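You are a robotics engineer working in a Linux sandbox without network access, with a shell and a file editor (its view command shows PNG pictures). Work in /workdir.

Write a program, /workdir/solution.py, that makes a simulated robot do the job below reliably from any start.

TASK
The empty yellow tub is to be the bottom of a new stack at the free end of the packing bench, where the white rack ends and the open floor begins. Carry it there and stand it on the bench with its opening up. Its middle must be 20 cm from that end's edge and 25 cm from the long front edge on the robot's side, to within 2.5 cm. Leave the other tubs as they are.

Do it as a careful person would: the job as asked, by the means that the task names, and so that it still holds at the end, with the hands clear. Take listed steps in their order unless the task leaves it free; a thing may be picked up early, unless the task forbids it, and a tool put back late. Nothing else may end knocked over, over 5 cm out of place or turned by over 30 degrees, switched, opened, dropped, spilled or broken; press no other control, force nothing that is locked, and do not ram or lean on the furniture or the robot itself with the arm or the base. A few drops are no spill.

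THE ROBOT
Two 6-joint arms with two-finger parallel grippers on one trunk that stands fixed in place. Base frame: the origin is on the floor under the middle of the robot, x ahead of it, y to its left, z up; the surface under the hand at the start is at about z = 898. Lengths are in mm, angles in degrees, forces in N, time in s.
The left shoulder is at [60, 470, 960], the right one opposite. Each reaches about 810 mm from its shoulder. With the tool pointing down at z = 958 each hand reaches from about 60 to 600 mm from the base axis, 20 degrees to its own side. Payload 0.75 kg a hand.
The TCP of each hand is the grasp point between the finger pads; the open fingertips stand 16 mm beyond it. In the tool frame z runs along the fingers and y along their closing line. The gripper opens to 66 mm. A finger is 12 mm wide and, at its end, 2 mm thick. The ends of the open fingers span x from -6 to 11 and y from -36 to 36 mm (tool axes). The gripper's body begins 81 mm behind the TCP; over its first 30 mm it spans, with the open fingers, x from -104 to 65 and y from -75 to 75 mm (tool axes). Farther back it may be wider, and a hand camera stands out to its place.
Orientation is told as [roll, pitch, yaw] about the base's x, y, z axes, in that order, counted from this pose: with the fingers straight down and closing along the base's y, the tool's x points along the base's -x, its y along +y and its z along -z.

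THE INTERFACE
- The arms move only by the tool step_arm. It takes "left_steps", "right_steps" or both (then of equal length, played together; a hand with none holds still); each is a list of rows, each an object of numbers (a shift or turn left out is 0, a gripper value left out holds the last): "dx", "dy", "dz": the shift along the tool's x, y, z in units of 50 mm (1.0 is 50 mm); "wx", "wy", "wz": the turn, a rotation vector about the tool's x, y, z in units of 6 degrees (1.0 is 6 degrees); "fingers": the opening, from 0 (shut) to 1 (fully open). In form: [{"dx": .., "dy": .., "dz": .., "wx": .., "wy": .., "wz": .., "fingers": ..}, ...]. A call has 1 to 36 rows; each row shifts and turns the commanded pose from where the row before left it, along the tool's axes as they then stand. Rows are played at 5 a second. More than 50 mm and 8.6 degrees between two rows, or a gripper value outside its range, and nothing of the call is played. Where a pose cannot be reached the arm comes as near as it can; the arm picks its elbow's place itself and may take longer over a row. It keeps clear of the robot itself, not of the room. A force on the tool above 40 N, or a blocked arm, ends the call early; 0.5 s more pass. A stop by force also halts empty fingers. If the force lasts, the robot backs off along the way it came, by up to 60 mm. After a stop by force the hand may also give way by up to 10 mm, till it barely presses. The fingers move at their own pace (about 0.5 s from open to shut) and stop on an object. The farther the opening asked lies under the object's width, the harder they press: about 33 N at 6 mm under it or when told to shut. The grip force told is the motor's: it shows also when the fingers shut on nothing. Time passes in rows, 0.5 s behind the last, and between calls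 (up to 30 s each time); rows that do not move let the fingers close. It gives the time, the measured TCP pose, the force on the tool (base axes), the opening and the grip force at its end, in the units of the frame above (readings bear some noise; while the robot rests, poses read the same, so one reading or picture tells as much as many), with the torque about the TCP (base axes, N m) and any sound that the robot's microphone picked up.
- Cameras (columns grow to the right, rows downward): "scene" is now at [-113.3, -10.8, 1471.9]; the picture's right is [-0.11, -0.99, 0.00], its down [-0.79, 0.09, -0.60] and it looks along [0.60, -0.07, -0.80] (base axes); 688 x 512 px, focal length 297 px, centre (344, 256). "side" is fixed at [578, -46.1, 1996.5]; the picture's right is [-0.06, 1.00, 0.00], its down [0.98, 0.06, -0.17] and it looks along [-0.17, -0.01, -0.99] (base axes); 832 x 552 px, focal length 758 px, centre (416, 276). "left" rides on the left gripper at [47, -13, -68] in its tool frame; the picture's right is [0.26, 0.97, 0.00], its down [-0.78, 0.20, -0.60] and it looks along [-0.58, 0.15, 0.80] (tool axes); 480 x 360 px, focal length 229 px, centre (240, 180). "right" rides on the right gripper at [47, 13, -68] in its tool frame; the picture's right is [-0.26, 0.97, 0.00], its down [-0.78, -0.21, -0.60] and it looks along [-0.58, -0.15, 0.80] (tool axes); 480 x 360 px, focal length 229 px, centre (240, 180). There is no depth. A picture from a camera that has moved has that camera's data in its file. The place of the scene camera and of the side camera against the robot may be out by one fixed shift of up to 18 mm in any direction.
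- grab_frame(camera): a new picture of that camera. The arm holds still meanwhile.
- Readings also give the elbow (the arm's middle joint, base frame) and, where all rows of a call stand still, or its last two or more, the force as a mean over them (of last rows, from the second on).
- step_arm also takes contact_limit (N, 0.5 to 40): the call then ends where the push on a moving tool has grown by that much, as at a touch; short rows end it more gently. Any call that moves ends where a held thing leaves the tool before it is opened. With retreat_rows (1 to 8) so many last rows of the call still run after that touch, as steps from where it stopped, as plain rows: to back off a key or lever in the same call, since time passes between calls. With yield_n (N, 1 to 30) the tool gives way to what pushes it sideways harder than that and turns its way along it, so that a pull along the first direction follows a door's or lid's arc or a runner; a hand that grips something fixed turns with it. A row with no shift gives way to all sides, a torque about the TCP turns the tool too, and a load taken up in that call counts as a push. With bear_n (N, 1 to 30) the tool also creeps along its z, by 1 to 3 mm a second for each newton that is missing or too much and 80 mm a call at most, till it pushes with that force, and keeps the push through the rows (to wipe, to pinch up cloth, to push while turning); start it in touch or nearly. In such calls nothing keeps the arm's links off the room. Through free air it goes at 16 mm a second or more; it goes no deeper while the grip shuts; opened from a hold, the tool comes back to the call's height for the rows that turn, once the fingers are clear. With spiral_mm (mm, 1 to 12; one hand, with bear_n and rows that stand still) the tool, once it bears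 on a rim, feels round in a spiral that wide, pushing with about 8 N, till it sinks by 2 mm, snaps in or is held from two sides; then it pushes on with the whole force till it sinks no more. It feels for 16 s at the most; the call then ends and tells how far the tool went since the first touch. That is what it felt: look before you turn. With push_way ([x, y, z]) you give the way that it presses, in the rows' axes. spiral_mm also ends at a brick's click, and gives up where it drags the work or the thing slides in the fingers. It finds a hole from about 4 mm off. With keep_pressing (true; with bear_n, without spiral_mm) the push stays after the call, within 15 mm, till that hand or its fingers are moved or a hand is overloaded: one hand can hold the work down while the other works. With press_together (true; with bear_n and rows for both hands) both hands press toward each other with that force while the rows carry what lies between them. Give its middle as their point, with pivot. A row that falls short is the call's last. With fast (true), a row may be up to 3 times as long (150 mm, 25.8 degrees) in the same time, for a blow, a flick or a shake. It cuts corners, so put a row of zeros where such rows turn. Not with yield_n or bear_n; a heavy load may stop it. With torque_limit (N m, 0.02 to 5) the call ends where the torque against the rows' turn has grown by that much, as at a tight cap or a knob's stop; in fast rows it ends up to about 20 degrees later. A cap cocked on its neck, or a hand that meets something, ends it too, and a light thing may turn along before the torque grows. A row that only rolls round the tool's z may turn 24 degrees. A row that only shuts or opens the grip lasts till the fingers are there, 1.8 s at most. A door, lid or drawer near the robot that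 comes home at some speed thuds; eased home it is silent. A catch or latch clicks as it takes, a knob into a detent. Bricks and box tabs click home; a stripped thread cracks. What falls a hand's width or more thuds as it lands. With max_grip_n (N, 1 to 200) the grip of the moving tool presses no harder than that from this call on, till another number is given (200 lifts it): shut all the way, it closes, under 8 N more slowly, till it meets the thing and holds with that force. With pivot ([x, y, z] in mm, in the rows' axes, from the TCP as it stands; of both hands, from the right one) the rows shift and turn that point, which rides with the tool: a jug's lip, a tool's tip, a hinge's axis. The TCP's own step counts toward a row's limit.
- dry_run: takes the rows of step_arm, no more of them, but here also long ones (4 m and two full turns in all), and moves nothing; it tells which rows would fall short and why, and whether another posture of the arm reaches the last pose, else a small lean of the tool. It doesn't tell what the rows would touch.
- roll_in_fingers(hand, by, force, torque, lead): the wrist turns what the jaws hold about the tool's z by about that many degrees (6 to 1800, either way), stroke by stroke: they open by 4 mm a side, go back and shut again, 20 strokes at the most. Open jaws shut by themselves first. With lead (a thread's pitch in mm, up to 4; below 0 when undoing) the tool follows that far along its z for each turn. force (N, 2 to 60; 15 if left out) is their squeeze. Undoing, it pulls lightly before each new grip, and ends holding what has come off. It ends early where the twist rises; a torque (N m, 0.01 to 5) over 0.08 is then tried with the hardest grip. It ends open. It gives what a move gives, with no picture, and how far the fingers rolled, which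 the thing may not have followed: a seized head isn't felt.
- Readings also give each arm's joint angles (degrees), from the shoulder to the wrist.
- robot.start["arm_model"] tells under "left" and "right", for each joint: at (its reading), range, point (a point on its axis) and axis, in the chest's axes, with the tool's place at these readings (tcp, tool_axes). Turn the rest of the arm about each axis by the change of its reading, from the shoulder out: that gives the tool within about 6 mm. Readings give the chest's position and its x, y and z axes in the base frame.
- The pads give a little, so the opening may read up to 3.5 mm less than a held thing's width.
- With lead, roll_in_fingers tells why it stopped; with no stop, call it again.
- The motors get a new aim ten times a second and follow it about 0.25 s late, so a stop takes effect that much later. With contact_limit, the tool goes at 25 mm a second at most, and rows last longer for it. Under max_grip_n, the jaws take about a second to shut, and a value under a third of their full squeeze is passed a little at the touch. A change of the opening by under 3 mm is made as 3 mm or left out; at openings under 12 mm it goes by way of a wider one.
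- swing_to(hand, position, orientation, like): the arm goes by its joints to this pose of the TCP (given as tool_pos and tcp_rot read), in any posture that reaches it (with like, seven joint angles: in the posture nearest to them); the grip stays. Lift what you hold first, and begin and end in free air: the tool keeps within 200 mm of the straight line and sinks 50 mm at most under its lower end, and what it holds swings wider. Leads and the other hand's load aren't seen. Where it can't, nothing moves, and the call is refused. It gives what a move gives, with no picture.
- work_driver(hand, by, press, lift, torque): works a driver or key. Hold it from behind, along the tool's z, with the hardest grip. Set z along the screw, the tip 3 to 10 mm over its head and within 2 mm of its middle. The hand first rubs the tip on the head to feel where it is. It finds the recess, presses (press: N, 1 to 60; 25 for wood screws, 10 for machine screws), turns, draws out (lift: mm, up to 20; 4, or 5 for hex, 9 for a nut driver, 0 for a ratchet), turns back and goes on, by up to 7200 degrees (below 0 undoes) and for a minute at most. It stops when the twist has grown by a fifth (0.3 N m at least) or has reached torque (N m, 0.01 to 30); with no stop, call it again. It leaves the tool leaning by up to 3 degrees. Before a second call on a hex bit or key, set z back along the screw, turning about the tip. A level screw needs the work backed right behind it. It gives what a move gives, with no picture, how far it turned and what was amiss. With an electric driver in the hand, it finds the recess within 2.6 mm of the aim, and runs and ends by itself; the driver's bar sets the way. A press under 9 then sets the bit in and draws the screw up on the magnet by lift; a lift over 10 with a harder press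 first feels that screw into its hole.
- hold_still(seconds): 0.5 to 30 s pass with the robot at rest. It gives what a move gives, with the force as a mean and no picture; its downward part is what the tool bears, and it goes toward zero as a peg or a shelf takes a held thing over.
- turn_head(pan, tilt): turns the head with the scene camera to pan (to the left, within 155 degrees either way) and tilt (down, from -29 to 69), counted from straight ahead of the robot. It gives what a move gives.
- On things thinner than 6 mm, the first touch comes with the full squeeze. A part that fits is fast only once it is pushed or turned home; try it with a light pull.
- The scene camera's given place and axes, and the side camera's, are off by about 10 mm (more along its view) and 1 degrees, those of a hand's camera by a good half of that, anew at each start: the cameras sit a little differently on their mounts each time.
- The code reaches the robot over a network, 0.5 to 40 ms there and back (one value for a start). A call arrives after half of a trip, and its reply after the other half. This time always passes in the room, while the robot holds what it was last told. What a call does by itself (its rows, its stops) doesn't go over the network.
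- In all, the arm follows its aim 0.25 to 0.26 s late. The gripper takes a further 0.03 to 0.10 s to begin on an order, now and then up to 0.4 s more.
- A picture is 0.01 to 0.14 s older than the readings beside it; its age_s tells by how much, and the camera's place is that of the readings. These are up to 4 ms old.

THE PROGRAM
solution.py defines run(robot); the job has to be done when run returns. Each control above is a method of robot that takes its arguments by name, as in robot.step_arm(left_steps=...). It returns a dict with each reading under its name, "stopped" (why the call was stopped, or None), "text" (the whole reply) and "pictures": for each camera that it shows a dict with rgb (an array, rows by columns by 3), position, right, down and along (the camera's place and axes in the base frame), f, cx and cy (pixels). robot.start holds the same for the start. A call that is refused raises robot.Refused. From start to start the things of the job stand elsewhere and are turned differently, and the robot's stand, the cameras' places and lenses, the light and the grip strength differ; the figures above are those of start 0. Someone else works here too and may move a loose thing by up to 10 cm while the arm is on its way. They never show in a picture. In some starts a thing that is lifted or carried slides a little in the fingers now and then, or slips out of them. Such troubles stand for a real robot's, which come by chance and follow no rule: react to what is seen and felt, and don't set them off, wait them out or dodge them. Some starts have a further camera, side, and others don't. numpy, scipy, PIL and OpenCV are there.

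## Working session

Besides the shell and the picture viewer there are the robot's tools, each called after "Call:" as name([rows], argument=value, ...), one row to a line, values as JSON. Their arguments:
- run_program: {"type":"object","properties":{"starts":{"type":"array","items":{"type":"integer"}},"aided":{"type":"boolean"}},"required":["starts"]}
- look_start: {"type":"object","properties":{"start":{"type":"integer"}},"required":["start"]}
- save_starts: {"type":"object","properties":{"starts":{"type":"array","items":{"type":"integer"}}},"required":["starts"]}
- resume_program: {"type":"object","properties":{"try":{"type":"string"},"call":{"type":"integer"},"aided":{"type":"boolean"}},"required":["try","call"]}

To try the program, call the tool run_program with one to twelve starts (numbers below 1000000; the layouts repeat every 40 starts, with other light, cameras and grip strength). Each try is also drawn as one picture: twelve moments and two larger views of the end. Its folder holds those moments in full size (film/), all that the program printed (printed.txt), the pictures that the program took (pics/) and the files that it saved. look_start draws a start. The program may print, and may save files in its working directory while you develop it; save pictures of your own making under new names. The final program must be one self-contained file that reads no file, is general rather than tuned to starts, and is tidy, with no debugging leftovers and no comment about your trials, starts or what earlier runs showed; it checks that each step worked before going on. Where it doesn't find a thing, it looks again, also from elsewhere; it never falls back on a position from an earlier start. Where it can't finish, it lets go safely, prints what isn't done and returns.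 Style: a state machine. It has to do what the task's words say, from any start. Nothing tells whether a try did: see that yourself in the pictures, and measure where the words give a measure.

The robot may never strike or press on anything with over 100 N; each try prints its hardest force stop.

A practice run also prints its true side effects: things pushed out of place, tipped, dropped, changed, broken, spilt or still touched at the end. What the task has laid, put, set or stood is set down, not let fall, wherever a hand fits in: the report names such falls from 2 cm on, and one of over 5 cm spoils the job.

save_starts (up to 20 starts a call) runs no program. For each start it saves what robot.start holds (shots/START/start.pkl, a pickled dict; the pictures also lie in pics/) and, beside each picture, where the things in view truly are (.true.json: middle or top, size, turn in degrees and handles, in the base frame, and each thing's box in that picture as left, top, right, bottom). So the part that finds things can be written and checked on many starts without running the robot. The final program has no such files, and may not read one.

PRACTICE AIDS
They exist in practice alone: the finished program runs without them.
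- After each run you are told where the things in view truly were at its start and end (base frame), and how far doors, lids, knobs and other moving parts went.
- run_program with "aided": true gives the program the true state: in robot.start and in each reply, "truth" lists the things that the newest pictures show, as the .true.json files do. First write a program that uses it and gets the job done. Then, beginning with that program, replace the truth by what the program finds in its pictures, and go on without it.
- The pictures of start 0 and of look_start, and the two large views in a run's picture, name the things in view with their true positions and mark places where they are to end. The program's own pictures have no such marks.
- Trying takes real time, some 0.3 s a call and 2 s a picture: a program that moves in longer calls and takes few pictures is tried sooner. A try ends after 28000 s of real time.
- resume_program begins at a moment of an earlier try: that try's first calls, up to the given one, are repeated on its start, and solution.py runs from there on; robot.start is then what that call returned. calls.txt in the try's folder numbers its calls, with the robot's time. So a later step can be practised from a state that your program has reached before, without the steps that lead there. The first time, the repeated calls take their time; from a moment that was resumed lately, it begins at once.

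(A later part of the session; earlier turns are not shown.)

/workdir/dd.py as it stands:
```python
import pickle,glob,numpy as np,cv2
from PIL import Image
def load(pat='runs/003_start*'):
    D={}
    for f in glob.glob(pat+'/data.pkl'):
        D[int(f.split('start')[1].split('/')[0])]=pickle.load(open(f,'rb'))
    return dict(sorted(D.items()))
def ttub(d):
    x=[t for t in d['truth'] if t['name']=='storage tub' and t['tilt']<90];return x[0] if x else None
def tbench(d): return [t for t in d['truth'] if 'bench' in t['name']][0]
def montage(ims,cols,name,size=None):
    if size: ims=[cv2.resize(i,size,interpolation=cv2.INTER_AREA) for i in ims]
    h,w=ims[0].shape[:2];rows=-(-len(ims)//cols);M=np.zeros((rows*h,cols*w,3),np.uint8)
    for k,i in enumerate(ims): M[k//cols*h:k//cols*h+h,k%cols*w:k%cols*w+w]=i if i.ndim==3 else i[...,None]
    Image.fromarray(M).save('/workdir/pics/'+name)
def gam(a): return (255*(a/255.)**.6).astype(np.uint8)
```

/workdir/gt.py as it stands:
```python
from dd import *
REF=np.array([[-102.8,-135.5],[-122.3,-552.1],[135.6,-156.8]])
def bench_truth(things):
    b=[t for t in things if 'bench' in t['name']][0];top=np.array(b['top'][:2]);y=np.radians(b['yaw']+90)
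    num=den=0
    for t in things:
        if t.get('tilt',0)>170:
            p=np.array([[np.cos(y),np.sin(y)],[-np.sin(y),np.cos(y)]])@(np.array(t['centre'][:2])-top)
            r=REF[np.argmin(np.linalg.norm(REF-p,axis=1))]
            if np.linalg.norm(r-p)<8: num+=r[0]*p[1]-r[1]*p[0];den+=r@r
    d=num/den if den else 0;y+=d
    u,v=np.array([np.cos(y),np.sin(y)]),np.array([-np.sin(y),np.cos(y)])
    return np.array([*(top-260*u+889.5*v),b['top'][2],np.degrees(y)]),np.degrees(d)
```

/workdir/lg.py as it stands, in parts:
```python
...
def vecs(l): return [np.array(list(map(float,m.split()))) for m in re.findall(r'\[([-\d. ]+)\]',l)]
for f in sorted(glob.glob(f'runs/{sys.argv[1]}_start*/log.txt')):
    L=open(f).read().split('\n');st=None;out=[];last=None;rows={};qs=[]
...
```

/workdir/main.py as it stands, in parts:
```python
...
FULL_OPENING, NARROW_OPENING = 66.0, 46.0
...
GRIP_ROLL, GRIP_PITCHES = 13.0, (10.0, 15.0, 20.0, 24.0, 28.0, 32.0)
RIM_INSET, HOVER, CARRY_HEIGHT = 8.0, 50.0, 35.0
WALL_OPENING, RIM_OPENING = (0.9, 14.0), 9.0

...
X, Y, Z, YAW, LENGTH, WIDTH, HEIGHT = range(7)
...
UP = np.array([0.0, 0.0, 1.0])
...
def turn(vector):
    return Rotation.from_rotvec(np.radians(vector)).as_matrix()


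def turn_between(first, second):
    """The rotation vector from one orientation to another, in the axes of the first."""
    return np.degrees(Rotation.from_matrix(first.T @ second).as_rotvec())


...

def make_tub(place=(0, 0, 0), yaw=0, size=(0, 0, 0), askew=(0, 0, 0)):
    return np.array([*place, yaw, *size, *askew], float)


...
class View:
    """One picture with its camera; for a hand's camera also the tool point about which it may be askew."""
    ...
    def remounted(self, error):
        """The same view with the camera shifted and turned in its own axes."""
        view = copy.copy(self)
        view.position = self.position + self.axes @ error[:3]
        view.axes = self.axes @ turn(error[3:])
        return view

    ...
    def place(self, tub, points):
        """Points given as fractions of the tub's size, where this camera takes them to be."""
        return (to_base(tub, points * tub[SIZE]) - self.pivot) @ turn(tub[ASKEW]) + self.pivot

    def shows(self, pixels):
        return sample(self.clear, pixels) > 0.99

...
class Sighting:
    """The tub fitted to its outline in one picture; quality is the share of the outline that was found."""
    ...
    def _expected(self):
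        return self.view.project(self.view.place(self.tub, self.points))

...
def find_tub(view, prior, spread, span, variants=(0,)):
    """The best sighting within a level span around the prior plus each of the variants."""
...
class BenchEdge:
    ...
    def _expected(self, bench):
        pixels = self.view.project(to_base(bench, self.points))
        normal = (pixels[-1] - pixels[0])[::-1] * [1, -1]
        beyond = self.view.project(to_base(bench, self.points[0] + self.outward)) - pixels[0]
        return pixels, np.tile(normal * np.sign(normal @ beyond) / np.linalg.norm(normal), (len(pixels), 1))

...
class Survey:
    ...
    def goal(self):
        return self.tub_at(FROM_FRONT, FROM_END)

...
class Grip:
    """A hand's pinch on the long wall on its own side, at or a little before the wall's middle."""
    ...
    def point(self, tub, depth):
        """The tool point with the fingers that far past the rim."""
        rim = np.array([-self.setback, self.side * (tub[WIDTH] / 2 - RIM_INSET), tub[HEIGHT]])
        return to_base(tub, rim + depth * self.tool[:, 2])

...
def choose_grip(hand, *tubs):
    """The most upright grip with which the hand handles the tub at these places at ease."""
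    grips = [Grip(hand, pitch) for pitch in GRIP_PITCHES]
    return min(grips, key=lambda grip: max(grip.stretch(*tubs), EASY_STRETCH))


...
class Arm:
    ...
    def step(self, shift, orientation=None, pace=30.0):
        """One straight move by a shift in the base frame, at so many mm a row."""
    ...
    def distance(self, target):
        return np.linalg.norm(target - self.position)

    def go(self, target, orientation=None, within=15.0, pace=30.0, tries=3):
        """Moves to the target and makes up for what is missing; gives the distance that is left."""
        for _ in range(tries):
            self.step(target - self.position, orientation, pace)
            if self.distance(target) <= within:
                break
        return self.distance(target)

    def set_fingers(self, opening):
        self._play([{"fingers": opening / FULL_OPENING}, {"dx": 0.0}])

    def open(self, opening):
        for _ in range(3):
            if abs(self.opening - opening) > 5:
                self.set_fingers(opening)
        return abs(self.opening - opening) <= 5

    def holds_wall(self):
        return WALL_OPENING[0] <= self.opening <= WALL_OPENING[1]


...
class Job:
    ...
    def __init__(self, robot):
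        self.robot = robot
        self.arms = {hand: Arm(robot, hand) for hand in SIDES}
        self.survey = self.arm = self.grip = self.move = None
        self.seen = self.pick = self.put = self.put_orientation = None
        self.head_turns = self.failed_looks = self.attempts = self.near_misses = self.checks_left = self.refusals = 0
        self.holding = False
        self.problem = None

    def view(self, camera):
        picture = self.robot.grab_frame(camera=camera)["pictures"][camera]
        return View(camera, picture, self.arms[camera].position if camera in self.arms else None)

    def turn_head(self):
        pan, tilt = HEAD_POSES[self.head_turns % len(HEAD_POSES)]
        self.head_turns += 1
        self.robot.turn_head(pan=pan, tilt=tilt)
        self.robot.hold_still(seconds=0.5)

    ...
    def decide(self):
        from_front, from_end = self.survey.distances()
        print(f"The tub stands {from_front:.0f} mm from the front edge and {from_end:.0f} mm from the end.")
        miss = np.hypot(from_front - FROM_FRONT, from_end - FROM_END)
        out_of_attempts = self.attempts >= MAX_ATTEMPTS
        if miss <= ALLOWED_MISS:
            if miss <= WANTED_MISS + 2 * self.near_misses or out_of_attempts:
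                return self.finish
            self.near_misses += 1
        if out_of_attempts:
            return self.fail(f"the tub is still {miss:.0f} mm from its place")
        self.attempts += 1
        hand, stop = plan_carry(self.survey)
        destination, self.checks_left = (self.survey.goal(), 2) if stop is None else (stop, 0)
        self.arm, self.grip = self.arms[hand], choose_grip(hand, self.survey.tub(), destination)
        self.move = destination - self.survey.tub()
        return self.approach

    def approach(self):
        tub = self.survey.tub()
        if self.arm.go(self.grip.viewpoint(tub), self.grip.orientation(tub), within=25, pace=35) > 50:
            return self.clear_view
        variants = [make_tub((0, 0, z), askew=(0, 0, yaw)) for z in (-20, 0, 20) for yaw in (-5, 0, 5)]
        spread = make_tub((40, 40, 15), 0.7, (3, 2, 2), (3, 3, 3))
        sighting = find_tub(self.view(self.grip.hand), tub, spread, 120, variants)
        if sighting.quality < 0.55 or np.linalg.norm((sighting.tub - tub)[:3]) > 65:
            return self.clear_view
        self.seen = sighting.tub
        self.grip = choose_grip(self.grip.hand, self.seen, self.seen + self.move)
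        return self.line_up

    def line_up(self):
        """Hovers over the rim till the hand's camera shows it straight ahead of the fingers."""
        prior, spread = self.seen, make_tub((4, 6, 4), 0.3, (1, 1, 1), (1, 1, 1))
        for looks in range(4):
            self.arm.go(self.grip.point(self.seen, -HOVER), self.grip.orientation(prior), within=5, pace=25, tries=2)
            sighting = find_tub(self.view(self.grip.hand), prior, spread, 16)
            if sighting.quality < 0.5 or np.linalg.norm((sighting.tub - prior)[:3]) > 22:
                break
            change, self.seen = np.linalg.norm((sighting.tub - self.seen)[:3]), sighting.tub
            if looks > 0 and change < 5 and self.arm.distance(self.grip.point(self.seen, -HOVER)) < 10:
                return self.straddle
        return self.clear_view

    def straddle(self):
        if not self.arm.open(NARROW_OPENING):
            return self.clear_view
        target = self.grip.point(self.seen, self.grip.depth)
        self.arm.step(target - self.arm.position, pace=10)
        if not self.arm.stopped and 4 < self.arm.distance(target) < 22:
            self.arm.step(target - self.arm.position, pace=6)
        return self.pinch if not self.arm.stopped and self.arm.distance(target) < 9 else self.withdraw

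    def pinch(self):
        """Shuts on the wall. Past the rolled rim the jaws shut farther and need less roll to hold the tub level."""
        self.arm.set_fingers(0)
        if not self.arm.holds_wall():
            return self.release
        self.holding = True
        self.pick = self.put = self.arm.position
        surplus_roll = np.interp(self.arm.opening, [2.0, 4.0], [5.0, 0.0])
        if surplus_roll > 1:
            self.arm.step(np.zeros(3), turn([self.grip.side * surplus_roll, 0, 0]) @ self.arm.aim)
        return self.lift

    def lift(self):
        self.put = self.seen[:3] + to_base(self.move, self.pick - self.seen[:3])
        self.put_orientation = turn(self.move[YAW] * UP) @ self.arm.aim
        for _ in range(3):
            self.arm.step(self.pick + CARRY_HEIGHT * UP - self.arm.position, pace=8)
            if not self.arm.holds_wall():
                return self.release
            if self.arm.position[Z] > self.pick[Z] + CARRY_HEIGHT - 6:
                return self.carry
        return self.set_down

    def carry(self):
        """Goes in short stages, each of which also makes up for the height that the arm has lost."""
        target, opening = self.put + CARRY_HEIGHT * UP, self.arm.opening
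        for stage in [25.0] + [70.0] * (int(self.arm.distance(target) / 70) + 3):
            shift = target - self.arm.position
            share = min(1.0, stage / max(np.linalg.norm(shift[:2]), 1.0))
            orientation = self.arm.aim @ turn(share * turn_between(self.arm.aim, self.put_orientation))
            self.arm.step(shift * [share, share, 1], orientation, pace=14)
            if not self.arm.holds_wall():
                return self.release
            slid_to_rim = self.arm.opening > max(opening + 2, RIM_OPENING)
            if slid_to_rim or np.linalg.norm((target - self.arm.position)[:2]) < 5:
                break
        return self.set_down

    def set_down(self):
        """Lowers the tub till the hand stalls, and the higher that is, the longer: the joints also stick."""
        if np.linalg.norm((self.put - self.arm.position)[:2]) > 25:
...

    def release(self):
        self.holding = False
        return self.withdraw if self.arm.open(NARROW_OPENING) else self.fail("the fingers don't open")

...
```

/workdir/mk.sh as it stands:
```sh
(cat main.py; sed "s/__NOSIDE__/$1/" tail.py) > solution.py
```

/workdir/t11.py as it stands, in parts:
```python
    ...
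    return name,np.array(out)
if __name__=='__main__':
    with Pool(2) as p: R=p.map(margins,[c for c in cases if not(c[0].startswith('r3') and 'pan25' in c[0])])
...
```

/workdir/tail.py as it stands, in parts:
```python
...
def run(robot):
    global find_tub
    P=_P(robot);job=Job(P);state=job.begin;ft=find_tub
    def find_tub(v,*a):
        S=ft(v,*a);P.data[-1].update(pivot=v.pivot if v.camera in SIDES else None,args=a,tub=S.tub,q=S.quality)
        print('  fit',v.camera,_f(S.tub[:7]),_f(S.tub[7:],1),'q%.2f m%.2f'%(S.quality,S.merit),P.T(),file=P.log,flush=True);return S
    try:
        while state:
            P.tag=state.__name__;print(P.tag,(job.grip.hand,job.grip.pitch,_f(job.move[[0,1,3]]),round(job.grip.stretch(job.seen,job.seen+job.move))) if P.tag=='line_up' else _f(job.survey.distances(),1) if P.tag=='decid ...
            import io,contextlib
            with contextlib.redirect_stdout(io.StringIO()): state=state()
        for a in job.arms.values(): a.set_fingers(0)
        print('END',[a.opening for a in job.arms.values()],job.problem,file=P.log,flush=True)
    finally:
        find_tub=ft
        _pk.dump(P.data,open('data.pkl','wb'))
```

Call:
run_program(starts=[17,19,1,8,9,11,12,14], aided=true)

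```text
start 17: the program ran to its end; ended at 94 s after 71 calls; force stops 0; side effects: none; picture: runs/008_start17/film.png
truly, at the start (base frame, mm): storage tub middle [609.0, -298.0, 973.0], turned -1.0 degrees; packing bench top [594.0, -570.0, 904.0], turned -91.0 degrees; storage tub middle [489.0, -705.0, 973.0], turned -98.0 degrees; storage tub middle [464.0, -1121.0, 973.0], turned 88.0 degrees
truly, at the end (base frame, mm): storage tub middle [589.0, 121.0, 973.0], turned -1.0 degrees; packing bench top [594.0, -570.0, 904.0], turned -91.0 degrees; storage tub middle [489.0, -705.0, 973.0], turned -98.0 degrees

start 19: the program ran to its end; ended at 90 s after 67 calls; force stops 0; side effects: none; picture: runs/008_start19/film.png
truly, at the start (base frame, mm): storage tub middle [480.0, -226.0, 978.0], turned 6.0 degrees; packing bench top [584.0, -570.0, 909.0], turned -84.0 degrees
truly, at the end (base frame, mm): storage tub middle [503.0, 112.0, 978.0], turned 8.0 degrees; packing bench top [584.0, -570.0, 909.0], turned -84.0 degrees; storage tub middle [496.0, -716.0, 978.0], turned -91.0 degrees

start 1: the program ran to its end; ended at 53 s after 42 calls; force stops 0; side effects: none; picture: runs/008_start1/film.png
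truly, at the start (base frame, mm): storage tub middle [487.0, -329.0, 974.0], turned -4.0 degrees; packing bench top [515.0, -745.0, 908.0], turned -94.0 degrees; storage tub middle [402.0, -873.0, 974.0], turned -101.0 degrees
truly, at the end (base frame, mm): storage tub middle [553.0, -56.0, 974.0], turned -4.0 degrees; packing bench top [515.0, -745.0, 908.0], turned -94.0 degrees; storage tub middle [402.0, -873.0, 974.0], turned -101.0 degrees

start 8: the program ran to its end; ended at 96 s after 73 calls; force stops 0; side effects: none; picture: runs/008_start8/film.png
truly, at the start (base frame, mm): storage tub middle [494.0, -368.0, 960.0], turned 1.0 degrees; packing bench top [564.0, -574.0, 892.0], turned -89.0 degrees
truly, at the end (base frame, mm): storage tub middle [540.0, 115.0, 960.0], turned 0.0 degrees; packing bench top [564.0, -574.0, 892.0], turned -89.0 degrees; storage tub middle [463.0, -712.0, 960.0], turned -96.0 degrees

start 9: the program ran to its end; ended at 100 s after 78 calls; force stops 0; side effects: none; picture: runs/008_start9/film.png
truly, at the start (base frame, mm): storage tub middle [493.0, -314.0, 975.0], turned -5.0 degrees; packing bench top [513.0, -645.0, 909.0], turned -95.0 degrees; storage tub middle [400.0, -773.0, 975.0], turned -101.0 degrees
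truly, at the end (base frame, mm): storage tub middle [551.0, 41.0, 975.0], turned -6.0 degrees; packing bench top [513.0, -645.0, 909.0], turned -95.0 degrees; storage tub middle [400.0, -773.0, 975.0], turned -101.0 degrees

start 11: the program ran to its end; ended at 93 s after 74 calls; force stops 0; side effects: none; picture: runs/008_start11/film.png
truly, at the start (base frame, mm): storage tub middle [512.0, -233.0, 971.0], turned -2.0 degrees; packing bench top [513.0, -621.0, 905.0], turned -92.0 degrees; storage tub middle [407.0, -754.0, 971.0], turned -98.0 degrees; storage tub middle [645.0, -782.0, 971.0], turned 84.0 degrees; storage tub middle [377.0, -1170.0, 971.0], turned 87.0 degrees
truly, at the end (base frame, mm): storage tub middle [519.0, 71.0, 971.0], turned -2.0 degrees; packing bench top [513.0, -621.0, 905.0], turned -92.0 degrees; storage tub middle [407.0, -754.0, 971.0], turned -98.0 degrees

start 12: the program ran to its end; ended at 105 s after 80 calls; force stops 0; side effects: none; picture: runs/008_start12/film.png
truly, at the start (base frame, mm): storage tub middle [544.0, -171.0, 956.0], turned 3.0 degrees; packing bench top [561.0, -538.0, 890.0], turned -87.0 degrees
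truly, at the end (base frame, mm): storage tub middle [508.0, 147.0, 956.0], turned 3.0 degrees; packing bench top [561.0, -538.0, 890.0], turned -87.0 degrees; storage tub middle [467.0, -681.0, 956.0], turned -93.0 degrees

start 14: the program ran to its end; ended at 91 s after 70 calls; force stops 0; side effects: none; picture: runs/008_start14/film.png
truly, at the start (base frame, mm): storage tub middle [585.0, -147.0, 975.0], turned -4.0 degrees; packing bench top [548.0, -532.0, 908.0], turned -94.0 degrees; storage tub middle [436.0, -661.0, 975.0], turned -101.0 degrees; storage tub middle [673.0, -698.0, 975.0], turned 82.0 degrees
truly, at the end (base frame, mm): storage tub middle [588.0, 154.0, 975.0], turned -5.0 degrees; packing bench top [548.0, -532.0, 908.0], turned -94.0 degrees; storage tub middle [436.0, -661.0, 975.0], turned -101.0 degrees
```

```bash
cd /workdir && python3 lg.py 008
```

```text
== 008_start1
decide [202.9 480.5]
   (right, 20.0, [67 276 -0], 563) qsc94 si88 90 87 87 ^ CHECK sc88 ^ CHECK sc87 sc95 si86 str[0 0] pinch[ 1  6 -1] op3.6 h29-38 tilt2 op3.6 dz0 rel[0 0] F34
decide [252.2 202.6]
END [0.0, 0.0] None
== 008_start11
decide [253.6 508.3]
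   (right, 20.0, [-22 254 -0], 560) qsc96 si87 90 92 92 ^ sc98 si91 str[0 0] pinch[0 3 0] op2.6 h13-22 tilt5 op4.1 dz0 rel[-3 -4] F32
decide [222.2 253.9]
   (left, 15.0, [29 53 1], 549) q93 60 73 ^ CHECK sc89 ^ CHECK sc89 sc97 si90 str[0 0] pinch[-3 -2  0] op3.2 h3-29 tilt3 op7.0 dz0 rel[0 0] F27
decide [250.2 198.9]
END [0.0, 0.0] None
== 008_start12
decide [267.2 517.8]
   (right, 24.0, [-27 186 -0], 561) qsc97 si91 90 59 65 ^ sc98 si93 str[0 0] pinch[-2  7  1] op2.7 h32-39 tilt2 op2.7 dz0 rel[0 0] F30
decide [197.8 335.5]
   (left, 10.0, [45 138 0], 561) q89 81 82 ^ CHECK sc89 ^ CHECK sc91 sc98 si89 str[0 0] pinch[ 0 -8  0] op3.4 h11-31 tilt4 op3.4 dz0 rel[0 0] F29
decide [249.5 200.6]
END [0.0, 0.0] None
== 008_start14
decide [271.1 500.8]
   (right, 20.0, [-80 153 -0], 565) qsc98 si91 86 88 87 ^ sc98 si90 str[0 0] pinch[0 6 0] op5.9 h13-33 tilt9 op7.4 dz1 rel[0 0] F32
decide [181.2 349.5]
   (left, 24.0, [79 144 0], 555) q91 91 89 ^ CHECK sc91 ^ CHECK sc95 sc97 si91 str[0 0] pinch[ 0 -6  0] op3.9 h4-30 tilt4 op7.4 dz0 rel[0 0] F28
decide [248.6 200.4]
END [0.0, 0.0] None
== 008_start17
decide [277.4 624.4]
   (right, 24.0, [-90 307 0], 565) qsc98 si94 91 90 89 ^ sc98 si90 str[0 0] pinch[ 0 -2  0] op4.2 h19-45 tilt2 op4.0 dz0 rel[0 0] F31
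decide [185.1 319.4]
   (left, 28.0, [67 118 1], 554) q89 83 81 ^ CHECK sc89 ^ CHECK sc89 sc97 si93 str[0 0] pinch[  1 -10   0] op5.3 h19-27 tilt4 op5.3 dz0 rel[0 0] F28
decide [248.0 199.8]
END [0.0, 0.0] None
== 008_start19
decide [193.7 539.6]
   (right, 28.0, [1 272 1], 559) qsc95 90 72 59 60 ^ sc97 str[0 0] pinch[ 2  0 -2] op3.2 h21-40 tilt5 op3.2 dz0 rel[0 0] F32
decide [299.6 281.7]
   (left, 24.0, [-58 76 1], 560) q88 87 86 ^ CHECK sc87 sc93 str[0 0] pinch[3 0 2] op2.6 h11-38 tilt2 op2.6 dz0 rel[0 0] F30
decide [251.0 201.3]
END [0.0, 0.0] None
== 008_start8
decide [193.1 684.8]
   (right, 24.0, [32 373 -0], 558) qsc97 si93 93 89 91 ^ sc98 si92 str[0 0] pinch[0 2 0] op4.6 h31-46 tilt2 op4.4 dz0 rel[0 0] F29
decide [233.9 310.5]
   (left, 24.0, [16 111 0], 563) q93 85 85 ^ CHECK sc92 ^ CHECK sc90 sc97 si93 str[0 0] pinch[  2 -15   1] op3.9 h10-36 tilt3 op3.9 dz4 rel[2 0] F30
decide [247.6 201.7]
END [0.0, 0.0] None
== 008_start9
decide [215.0 562.7]
   (right, 24.0, [13 326 -0], 563) qsc98 si87 94 12 sc98 si86 F17
decide [247.0 485.9]
   (right, 28.0, [-25 252 -0], 555) q94 89 92 ^ sc98 si89 str[0 0] pinch[ 1 12 -1] op4.7 h27-40 tilt3 op4.5 dz0 rel[0 0] F32
decide [199.3 221.0]
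   (left, 24.0, [52 17 -0], 564) q91 91 92 ^ CHECK sc88 ^ CHECK sc90 sc98 si89 str[0 0] pinch[ 1 -7 -1] op4.5 h29-41 tilt2 op3.8 dz3 rel[0 0] F28
decide [243.2 201.7]
END [0.0, 0.0] None
```

```bash
cd /workdir && cat > show.py <<'EOF'
from dd import *
from main import *
import sys
def draw(d,refit=False):
    pic=d['reply']['pictures'][d['cam']];v=View(d['cam'],pic,d['pivot'])
    tub=find_tub(v,*d['args']).tub if refit else d['tub']
    S=Sighting(v,tub,d['args'][0],d['args'][1],2.5)
    im=gam(np.asarray(pic['rgb'])).copy();y=np.repeat(np.clip(v.yellow*220,0,255).astype(np.uint8)[...,None],3,2)
    P=S._expected()
    for p,w,c in zip(P,S.weights,v.shows(P)):
        cv2.circle(im,tuple(np.int32(np.clip(p,-99,999)+.5).tolist()),1,(0,255,255) if w>.25 else (255,0,0) if c else (90,90,255),-1)
    cv2.putText(im,f"{d.get('name')} {d['tag']} q{S.quality:.2f}",(3,14),0,.5,(255,255,255))
    return cv2.resize(im,(480,360)),cv2.resize(y,(480,360))
if __name__=='__main__':
    A=[]
    for s,D in load(f'runs/{sys.argv[1]}_start*').items():
        for d in D:
            d['name']=s
            if 'q' in d and d['q']>float(sys.argv[2]): A.append(d)
    A.sort(key=lambda d:d['q']);seen=set();B=[]
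    for d in A:
        k=(d['name'],d['cam'],d['tag'])
        if k not in seen: seen.add(k);B.append(d)
    ims=[draw(d) for d in B[:3]]
    montage([i[0] for i in ims]+[i[1] for i in ims],3,'a.png')
EOF
python3 show.py 008 0.2; for s in 11 14; do awk '/^pinch/,/^release/' runs/008_start$s/log.txt | cut -c1-100 | grep -v fit| head -42; echo; done
```

```text
pinch 
  r 23.5 [516 -328 997] F12 op 2.6 [513 -230 974 -2 2]  
  r 24.4 [514 -327 998] F14 op 2.6 [512 -230 971 -2 0]  
lift 
  r 26.1 [514 -329 1019] F17 op 3.8 [509 -232 977 -1 3]  
  r 27.2 [516 -329 1032] F18 op 3.8 [510 -232 990 -1 3]  
carry 
  r 28.4 [513 -305 1036] F21 op 3.8 [508 -209 993 -1 4]  
  r 30.3 [508 -236 1031] F22 op 3.8 [504 -142 987 -1 4]  
  r 32.2 [502 -166 1029] F23 op 3.8 [498 -73 984 -1 5]  
  r 34.1 [496 -96 1030] F30 op 3.8 [494 -5 985 -1 5]  
  r 35.2 [494 -74 1032] F32 op 3.8 [492 17 986 -1 5]  
set_down 
  r 36.7 [497 -71 1007] F28 op 5.2 [495 24 971 -1 0]  
  r 37.8 [494 -73 1007] F28 op 4.9 [493 22 971 -2 0]  
  r 39.0 [493 -74 1007] F30 op 4.6 [493 21 971 -2 0]  
  r 40.1 [493 -74 1006] F27 op 4.3 [493 21 971 -2 0]  
  r 41.2 [493 -74 1006] F28 op 4.1 [493 21 971 -2 0]  
release 
pinch 
  l 63.6 [485 109 1006] F6 op 3.2 [490 14 973 -3 1]  
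  l 64.5 [484 110 1006] F17 op 3.2 [487 15 971 -3 0]  
lift 
  l 66.2 [484 109 1037] F27 op 3.2 [488 16 1001 -4 1]  
carry 
  l 67.3 [498 131 1037] F16 op 3.2 [502 37 1000 -3 1]  
  l 68.6 [515 159 1031] F25 op 7.0 [517 62 974 -4 2]  
set_down 
  l 70.0 [513 162 1025] F21 op 7.0 [517 63 971 -3 0]  
  l 71.1 [513 162 1025] F25 op 7.0 [517 63 971 -3 0]  
  l 72.2 [513 162 1025] F24 op 7.0 [517 63 971 -3 0]  
  l 73.3 [513 163 1024] F26 op 7.0 [517 63 971 -3 0]  
  l 74.4 [513 163 1024] F25 op 7.0 [517 63 972 -3 0]  
check_place 
lift 
  l 76.2 [508 167 1039] F25 op 7.0 [511 70 982 -3 2]  
  l 77.5 [513 163 1059] F27 op 7.0 [517 67 1002 -3 2]  
carry 
  l 78.5 [515 168 1052] F16 op 7.0 [519 72 994 -2 3]  
set_down 
  l 79.8 [514 169 1028] F26 op 7.0 [520 71 973 -2 1]  
  l 80.9 [513 171 1024] F23 op 7.0 [519 71 971 -2 0]  

pinch 
  r 23.4 [572 -240 1024] F5 op 5.9 [585 -141 975 -4 0]  
lift 
  r 25.1 [571 -239 1050] F28 op 5.9 [582 -141 1000 -3 1]  
  r 26.2 [570 -239 1058] F29 op 5.9 [582 -141 1008 -3 1]  
carry 
  r 27.4 [561 -218 1058] F8 op 5.9 [573 -120 1007 -3 1]  
  r 29.3 [527 -156 1059] F30 op 5.9 [540 -60 1008 -4 2]  
  r 31.2 [496 -93 1058] F32 op 8.6 [511 -6 988 -4 9]  
  r 32.1 [493 -88 1058] F32 op 8.2 [508 0 988 -4 8]  
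set_down 
  r 33.6 [495 -86 1030] F26 op 7.4 [511 12 975 -4 0]  
  r 34.7 [493 -86 1030] F29 op 7.4 [509 11 975 -4 0]  
  r 35.8 [491 -87 1030] F29 op 7.4 [508 10 975 -5 0]  
  r 36.9 [491 -87 1030] F29 op 7.4 [508 10 976 -5 0]  
release 
pinch 
  l 58.5 [509 111 1008] F5 op 3.9 [508 4 976 -5 0]  
lift 
  l 60.2 [508 113 1032] F25 op 3.9 [506 8 997 -5 2]  
  l 61.4 [510 111 1043] F28 op 3.9 [508 6 1008 -5 2]  
carry 
  l 62.5 [523 130 1038] F9 op 3.9 [521 25 1002 -5 2]  
  l 64.4 [556 189 1031] F27 op 7.4 [552 83 979 -6 2]  
  l 66.3 [588 256 1047] F14 op 7.4 [586 152 992 -5 4]  
set_down 
  l 68.0 [590 255 1024] F26 op 7.4 [589 148 975 -4 0]  
  l 69.1 [588 255 1023] F24 op 7.4 [588 148 975 -4 0]  
  l 70.2 [588 255 1023] F22 op 7.4 [588 148 975 -4 0]  
  l 71.3 [588 255 1023] F23 op 7.4 [588 148 975 -4 0]  
  l 72.5 [588 255 1023] F24 op 7.4 [588 148 975 -4 0]  
check_place 
lift 
  l 74.3 [581 253 1039] F25 op 7.4 [581 149 986 -4 3]  
  l 75.6 [589 256 1058] F28 op 7.4 [588 151 1005 -4 3]  
carry 
  l 76.5 [591 261 1058] F2 op 7.4 [589 157 1005 -5 3]  
set_down 
  l 78.0 [590 261 1024] F25 op 7.4 [588 154 975 -5 0]  
  l 79.1 [590 262 1023] F24 op 7.4 [588 154 975 -5 0]  
check_place 
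release 
```

View /workdir/pics/a.png

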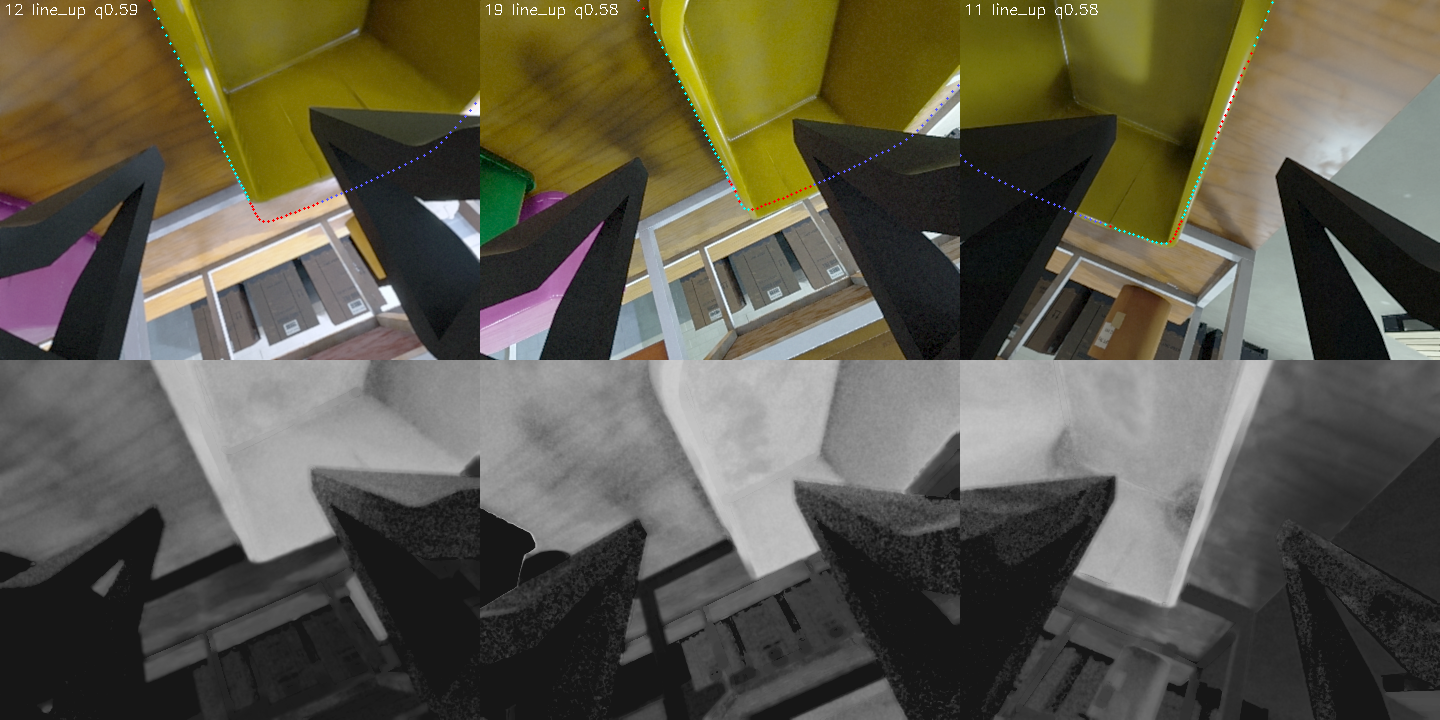

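```bash
cd /workdir && cat > t12.py <<'EOF'
from dd import *
from main import *
from multiprocessing import Pool
np.set_printoptions(suppress=True,linewidth=200)
A=[]
for r in ('007','008'):
  for s,D in load(f'runs/{r}_start*').items():
    for d,n in zip(D,D[1:]):
        if d['tag']=='line_up' and n['tag']!='line_up' and d['q']>.2: d['name']=f'{r}_{s}';A.append(d)
def one(d):
    v=View(d['cam'],d['reply']['pictures'][d['cam']],d['pivot']);prior=d['args'][0];g=Grip(d['cam'],20)
    T=ttub(d);t=make_tub((*T['centre'][:2],T['centre'][2]-T['size'][2]/2),T['yaw'],T['size'])
    o=f"{d['name']:7s}{d['cam'][0]} prior{np.round(g.point(prior,0)-g.point(t,0)).astype(int)} q{d['q']:.2f}{np.round(g.point(d['tub'],0)-g.point(t,0)).astype(int)}"
    for sp,var in (((4,6,4,1,1.5,1),(-3,0,3)),((6,6,4,1.5,2,1.5),(-4,-2,0,2,4))):
        S=find_tub(v,prior,make_tub(sp[:3],.3,(1,1,1),sp[3:]),16,[make_tub(askew=(0,a,0)) for a in var])
        o+=f" | q{S.quality:.2f}{np.round(g.point(S.tub,0)-g.point(t,0)).astype(int)} {np.round((S.tub-prior)[7:],1)}"
    return o
if __name__=='__main__':
    with Pool(2) as p: print('\n'.join(p.map(one,A)))
EOF
python3 t12.py; grep -B3 -A8 "line_up ('right" runs/008_start12/log.txt | cut -c1-120
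```

```text
007_3  r prior[-13  -1   9] q0.90[-12  -2  11] | q0.90[-12  -2  11] [0.2 0.7 0.3] | q0.89[-12  -2  10] [0.5 0.9 0.3]
007_3  r prior[-13   0   9] q0.90[-11   0  12] | q0.90[-12   0  11] [-0.1  1.   0.1] | q0.90[-11  -1  10] [-0.1  1.2  0.1]
007_3  l prior[-2 -3  4] q0.81[-2 -5  5] | q0.82[-2 -5  5] [ 0.1  0.1 -0.6] | q0.85[-1 -5  5] [-0.2  1.2 -0.7]
007_3  l prior[ 0 -5  3] q0.90[ 1 -4  7] | q0.90[ 1 -4  5] [ 0.1  1.2 -0.9] | q0.89[ 1 -4  4] [-0.1  1.5 -1. ]
007_4  r prior[ -4 -13  -4] q0.74[-5 -3 -6] | q0.75[-4 -3 -5] [-0.  -0.7 -0.1] | q0.91[-4 -3 -5] [-0.2 -0.8 -1.1]
007_4  l prior[-5  5  3] q0.89[-5  2  3] | q0.89[-5  2  3] [ 0.1  0.1 -0.1] | q0.89[-5  2  3] [ 0.1  0.2 -0.1]
007_17 r prior[  2 -11   7] q0.91[ 1 -9  6] | q0.91[ 2 -9  6] [ 0.1 -0.3  0.3] | q0.90[ 2 -9  7] [ 0.2 -0.3  0.4]
007_17 l prior[-13  -4   5] q0.82[-13  -4   7] | q0.82[-13  -4   6] [-0.1  0.5 -0.9] | q0.82[-13  -4   6] [-0.1  0.6 -1. ]
007_17 l prior[-14  -5   6] q0.78[-13  -4   8] | q0.79[-13  -4   7] [-0.2  0.7 -0.8] | q0.80[-13  -4   7] [-0.3  0.8 -0.9]
007_17 l prior[-13  -6   6] q0.74[-13  -4   8] | q0.75[-13  -4   7] [-0.1  0.7 -0.6] | q0.76[-12  -4   7] [-0.3  0.8 -0.7]
007_19 r prior[  2  -9 -11] q0.80[  1  -1 -12] | q0.82[  2  -1 -11] [ 0.  -0.6 -0.9] | q0.88[  1  -1 -11] [ 0.  -0.6 -1.5]
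007_19 l prior[-5 -8 -7] q0.81[-5 -8 -7] | q0.81[-5 -8 -7] [-0.1 -0.2  0.4] | q0.80[-5 -8 -7] [-0.2 -0.2  0.6]
007_19 l prior[ 1 -3 -8] q0.88[ 0 -2 -9] | q0.88[ 0 -2 -9] [-0.2 -0.5  0.4] | q0.88[ 0 -2 -9] [-0.4 -0.6  0.5]
007_19 l prior[ 1  2 -6] q0.86[ 0  0 -8] | q0.85[ 0  0 -8] [-0.1 -0.8  0.4] | q0.85[ 0  0 -7] [-0.2 -0.9  0.5]
008_1  r prior[-10  -2  -4] q0.87[-9  0 -1] | q0.89[-9  0 -2] [ 0.   1.  -0.1] | q0.89[-9  0 -2] [ 0.1  1.2 -0.1]
008_8  r prior[ -9 -12   4] q0.91[-10  -4   3] | q0.91[-10  -4   3] [-0.  -0.6 -0.6] | q0.90[-10  -4   4] [-0.1 -0.7 -0.7]
008_8  l prior[-10 -13   0] q0.85[-10 -12   0] | q0.83[-10 -12   0] [-0.1  0.1 -0.5] | q0.83[-10 -12   0] [-0.2  0.2 -0.6]
008_9  r prior[-4  4  3] q0.92[-5 10 -1] | q0.92[-5 10  0] [ 0.1 -1.3 -0.5] | q0.92[-5 10  1] [ 0.2 -1.5 -0.6]
008_9  l prior[ -7 -10   4] q0.92[-7 -9  4] | q0.92[-7 -9  4] [-0.4 -0.1 -0.7] | q0.92[-7 -9  4] [-0.6 -0.1 -0.8]
008_11 r prior[ 9  1 -7] q0.92[ 8  1 -9] | q0.92[ 8  1 -8] [ 0.3 -0.5  0.4] | q0.92[ 8  1 -8] [ 0.6 -0.6  0.4]
008_11 l prior[-14  -8   3] q0.73[-12  -5   7] | q0.73[-13  -5   6] [ 0.2  1.2 -0.3] | q0.75[-12  -5   5] [ 0.1  1.5 -0.4]
008_12 r prior[54  8 -9] q0.65[54  3 -9] | q0.65[54  3 -9] [0.1 0.  0.1] | q0.65[54  3 -9] [0.3 0.  0.1]
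008_12 l prior[-5 -8  4] q0.82[-5 -5  4] | q0.82[-5 -5  4] [ 0.1 -0.1 -0.1] | q0.83[-5 -5  4] [ 0.2 -0.2 -0.1]
008_14 r prior[-6  9 11] q0.87[-6  5 11] | q0.87[-6  5 11] [ 0.  -0.   0.5] | q0.86[-6  5 11] [ 0.1 -0.   0.6]
008_14 l prior[-3  7 -8] q0.89[-3  3 -8] | q0.89[-3  3 -8] [ 0.  -0.1 -0.6] | q0.89[-3  3 -8] [ 0.  -0.2 -0.7]
008_17 r prior[  2 -10   7] q0.89[ 2 -9  6] | q0.89[ 2 -9  7] [ 0.1 -0.4  0.2] | q0.89[ 2 -9  7] [ 0.3 -0.5  0.3]
008_17 l prior[-11  -2   5] q0.81[-11  -3   7] | q0.82[-11  -3   6] [-0.1  0.4 -1.1] | q0.82[-11  -3   6] [-0.3  0.5 -1.2]
008_19 r prior[-74  -4  -9] q0.60[-73  -9  -8] | q0.78[-73  -8  -5] [-0.   1.5 -0.5] | q0.82[-72  -8  -6] [ 0.2  1.9 -0.9]
008_19 l prior[-2 -6 -4] q0.86[-3 -7 -6] | q0.87[-2 -7 -5] [ 0.1 -0.6 -0.4] | q0.87[-3 -7 -5] [ 0.2 -0.8 -0.5]
approach 
  r 15.3 [332 -246 1135] F14 op 66.0 [544 -171 956 3 0]  
  fit right [545 -179 880 3 315 212 132] [-0.7 -0.0 0.9] q0.90 m1.73 [544 -171 956 3 0]
line_up ('right', 24.0, '[-27 186 -0]', 561)
  r 18.0 [516 -283 1057] F19 op 66.0 [492 -186 956 3 0]  
  r 18.9 [517 -288 1055] F10 op 66.0 [492 -186 956 3 0]  
  fit right [545 -184 880 3 315 212 132] [-0.6 -0.0 1.1] q0.59 m0.95 [492 -186 956 3 0]
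  r 20.0 [515 -293 1048] F19 op 66.0 [492 -186 956 3 0]  
  r 20.9 [512 -295 1050] F9 op 66.0 [492 -186 956 3 0]  
  fit right [545 -184 880 3 315 212 132] [-0.6 -0.0 1.0] q0.65 m1.06 [492 -186 956 3 0]
straddle 
  r 22.2 [512 -295 1050] F8 op 45.9 [492 -186 956 3 0]  
```

```bash
cd /workdir && python3 - <<'EOF'
s=open('main.py').read()
def rep(a,b):
    global s
    assert s.count(a)==1,(a,s.count(a))
    s=s.replace(a,b)
rep("RIM_INSET, HOVER, CARRY_HEIGHT = 8.0, 50.0, 35.0\nWALL_OPENING, RIM_OPENING = (0.9, 14.0), 9.0",
"""RIM_INSET, HOVER, CARRY_HEIGHT, SLIDE = 4.5, 50.0, 35.0, 12.0
# The wall thickens toward its rolled rim, so the opening tells where the shut jaws hold it.
EMPTY_OPENING, WALL_OPENING, RIM_OPENING, WIDEST_OPENING = 0.6, 6.8, 9.5, 15.0""")
rep("        return WALL_OPENING[0] <= self.opening <= WALL_OPENING[1]","        return EMPTY_OPENING < self.opening <= widest")
rep("    def holds_wall(self):","    def holds_wall(self, widest=WIDEST_OPENING):")
rep("self.survey = self.arm = self.grip = self.move = None","self.survey = self.arm = self.grip = self.destination = None")
rep("self.seen = self.pick = self.put = self.put_orientation = None","self.seen = self.pick = self.pick_opening = self.put = self.put_orientation = None")
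rep('''    def turn_head(self):''','''    def locate(self, expected, within):
        """The tub as the scene camera sees it past the hand, or None if it isn't that near the expected place."""
        spread = make_tub((60, 60, 0.1), 6, (0.1, 0.1, 0.1), (0.01, 0.01, 0.01))
        sighting = find_tub(self.view("scene").remounted(self.survey.mounts["scene"]), expected, spread, 104)
        return sighting.tub if sighting.quality >= 0.55 and apart(sighting.tub, expected) <= within else None

    def aim_from(self, tub):
        """Works out the pose in which the hand, holding the tub as it does now, has it at the destination."""
        swing = turn((self.destination[YAW] - tub[YAW]) * UP)
        self.pick, self.pick_opening = self.arm.position, self.arm.opening
        self.put = self.destination[:3] + swing @ (self.pick - tub[:3])
        self.put_orientation = swing @ self.arm.aim

    def slide(self):
        """About how much lower the tub hangs than when it was lifted."""
        return SLIDE if self.arm.opening > self.pick_opening + 0.9 else 0.0

    def turn_head(self):''')
rep('''        destination, self.checks_left = (self.survey.goal(), 2) if stop is None else (stop, 0)
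        self.arm, self.grip = self.arms[hand], choose_grip(hand, self.survey.tub(), destination)
        self.move = destination - self.survey.tub()
''','''        self.destination, self.checks_left = (self.survey.goal(), 2) if stop is None else (stop, 0)
        self.arm, self.grip = self.arms[hand], choose_grip(hand, self.survey.tub(), self.destination)
''')
rep("np.linalg.norm((sighting.tub - tub)[:3]) > 65","apart(sighting.tub, tub) > 60")
rep("self.seen, self.seen + self.move)","self.seen, self.seen + self.destination - tub)")
a=s.index("    def line_up(self):");b=s.index("    def straddle(self):")
s=s[:a]+'''    def line_up(self):
        """Hovers till the hand's camera shows the rim straight ahead of the fingers and the tub has not moved."""
        prior, spread = self.seen, make_tub((6, 6, 4), 0.3, (1, 1, 1), (1.5, 2, 1.5))
        variants = [make_tub(askew=(0, pitch, 0)) for pitch in (-2, 0, 2)]
        for looks in range(5):
            self.arm.go(self.grip.point(self.seen, -HOVER), self.grip.orientation(prior), within=5, pace=25, tries=2)
            sighting = find_tub(self.view(self.grip.hand), prior, spread, 16, variants)
            if sighting.quality < 0.4 or apart(sighting.tub, prior) > 25:
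                break
            change, self.seen = apart(sighting.tub, self.seen), sighting.tub
            if looks > 0 and change < 5 and self.arm.distance(self.grip.point(self.seen, -HOVER)) < 10:
                return self.clear_view if self.locate(self.survey.tub(), 20) is None else self.straddle
        return self.clear_view

'''+s[b:]
a=s.index("    def pinch(self):");b=s.index("    def release(self):")
s=s[:a]+'''    def pinch(self):
        """Shuts on the wall, lower down if need be. The lower the hold, the less roll keeps the tub level."""
        self.arm.set_fingers(0)
        if not self.arm.holds_wall(WALL_OPENING) and self.arm.open(NARROW_OPENING):
            self.arm.step(10 * self.arm.aim[:, 2], pace=6)
            self.arm.set_fingers(0)
        if not self.arm.holds_wall():
            return self.release
        surplus_roll = np.interp(self.arm.opening, [2.0, 3.6], [4.5, 0.0])
        if surplus_roll > 1:
            self.arm.step(np.zeros(3), turn([self.grip.side * surplus_roll, 0, 0]) @ self.arm.aim)
        tub = self.locate(self.survey.tub(), 35)
        if tub is None:
            return self.release
        self.aim_from(tub)
        return self.lift

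    def lift(self):
        self.holding = True
        for _ in range(3):
            self.arm.step(self.pick + (CARRY_HEIGHT + self.slide()) * UP - self.arm.position, pace=8)
            if not self.arm.holds_wall():
                return self.release
            if self.arm.position[Z] > self.pick[Z] + CARRY_HEIGHT + self.slide() - 6:
                return self.carry
        return self.set_down

    def carry(self):
        """Goes in short stages, each of which also makes up for the height that arm and tub have lost."""
        for stage in [25.0] + [70.0] * (int(apart(self.put, self.pick) / 70) + 3):
            shift = self.put + (CARRY_HEIGHT + self.slide()) * UP - self.arm.position
            share = min(1.0, stage / max(np.linalg.norm(shift[:2]), 1.0))
            orientation = self.arm.aim @ turn(share * turn_between(self.arm.aim, self.put_orientation))
            self.arm.step(shift * [share, share, 1], orientation, pace=14)
            if not self.arm.holds_wall():
                return self.release
            if apart(self.put, self.arm.position) < 5 or (self.slide() and self.arm.opening > RIM_OPENING):
                break
        return self.set_down

    def set_down(self):
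        """Lowers the tub till the hand stalls. The joints also stick, so an early stall has to last longer."""
        if apart(self.put, self.arm.position) > 25:
            self.put, self.checks_left = np.append(self.arm.position[:2], self.pick[Z]), 0
        self.arm.step(self.put + (8 + self.slide()) * UP - self.arm.position, pace=7)
        stalls = 0
        for _ in range(12):
            before = self.arm.position
            height = before[Z] - self.put[Z]
            if not self.arm.holds_wall():
                return self.release
            if height < -15 or stalls >= np.clip(height / 3, 1, 4):
                break
            self.arm.step(np.append(np.clip((self.put - before)[:2], -3, 3), -6), pace=4)
            stalls = stalls + 1 if before[Z] - self.arm.position[Z] < 2.5 else 0
        return self.check_place if self.checks_left else self.release

    def check_place(self):
        """Looks before letting go, and lifts the tub over to its place if it stands beside it."""
        self.checks_left -= 1
        tub = self.locate(self.destination, 45)
        if tub is None or apart(tub, self.destination) < 5:
            return self.release
        self.aim_from(tub)
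        return self.lift

'''+s[b:]
rep('''def make_tub(''','''def apart(first, second):
    """The level distance between two points or things."""
    return np.linalg.norm(first[:2] - second[:2])


def make_tub(''')
open('main.py','w').write(s)
t=open('tail.py').read()
t=t.replace("        for a in job.arms.values(): a.set_fingers(0)\n        print('END',[a.opening for a in job.arms.values()],job.problem","        print('END',job.problem")
t=t.replace("job.move","(job.destination-job.survey.tub())")
open('tail.py','w').write(t)
EOF
awk '/decide \[233.9/,0' runs/008_start8/log.txt | awk '/^pinch/,/^withdraw/' | cut -c1-110; sh mk.sh True
```

```text
pinch 
  l 64.5 [515 83 1001] F9 op 3.9 [530 -10 961 1 1]  
lift 
  l 66.2 [514 85 1028] F29 op 3.9 [528 -8 988 1 0]  
  l 67.2 [515 83 1036] F30 op 3.9 [529 -10 995 1 0]  
carry 
  l 68.3 [521 103 1013] F30 op 3.9 [533 11 970 1 3]  
  l 70.2 [531 172 1038] F26 op 3.9 [543 79 996 1 2]  
  l 71.3 [529 195 1037] F26 op 3.9 [541 102 995 1 3]  
set_down 
  l 73.0 [530 194 1018] F17 op 3.9 [543 101 976 1 2]  
  l 74.2 [531 194 1014] F14 op 3.9 [543 101 973 1 2]  
  l 75.3 [530 194 1009] F13 op 3.9 [543 101 968 1 2]  
  l 76.4 [530 194 1004] F12 op 3.9 [543 101 964 1 2]  
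  l 77.5 [532 193 1003] F10 op 3.9 [545 100 963 1 1]  
check_place 
  fit scene [538 99 901 1 311 211 136] [0.0 -0.0 0.0] q0.92 m1.76 [545 100 963 1 1]
lift 
  l 79.3 [530 194 1025] F14 op 3.9 [543 101 984 1 2]  
  l 80.5 [532 194 1042] F17 op 3.9 [545 100 1001 1 1]  
carry 
  l 81.6 [529 206 1029] F25 op 3.9 [540 113 988 0 2]  
set_down 
  l 82.9 [526 209 1012] F24 op 3.9 [537 116 970 0 2]  
  l 84.0 [527 209 1007] F21 op 3.9 [538 116 966 0 2]  
  l 85.2 [527 208 1005] F21 op 3.9 [538 115 964 0 2]  
check_place 
  fit scene [533 114 901 -0 311 211 136] [-0.0 -0.0 0.0] q0.90 m1.71 [538 115 964 0 2]
release 
  l 86.4 [527 208 1005] F15 op 45.8 [540 115 960 0 0]  
withdraw 
```

```bash
cd /workdir && sed -i 's/np.clip(height \/ 3, 1, 4)/np.clip(height \/ 3, 2, 4)/' main.py && sh mk.sh True && cat > res.py <<'EOF'
from gt import *
import sys
E=[]
for s,D in load(f'runs/{sys.argv[1]}_start*').items():
    T=ttub(D[-1]) or ttub(D[-2]);th=max([d['truth'] for d in D if any('bench' in t['name'] for t in d['truth'])],key=len)
    B,_=bench_truth(th);y=np.radians(B[3]);p=np.array(T['centre'][:2])-B[:2]
    e=np.array([p@[np.cos(y),np.sin(y)]-250,-(p@[-np.sin(y),np.cos(y)])-200]);E.append(e)
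    print(s,e.round().astype(int),'yaw',round(T['yaw']-B[3]),end='; ')
print('\nmean',np.mean(E,0).round(1),'sd',np.std(E,0).round(1),'max',np.linalg.norm(E,axis=1).max().round(1))
EOF
python3 res.py 008
```

```text
1 [-3  0] yaw 0; 8 [-3  0] yaw -1; 9 [-6  3] yaw -2; 11 [-1 -2] yaw -1; 12 [0 3] yaw -1; 14 [5 2] yaw -1; 17 [-6 -1] yaw 0; 19 [2 3] yaw 2; 
mean [-1.6  0.8] sd [3.6 1.9] max 6.5
```

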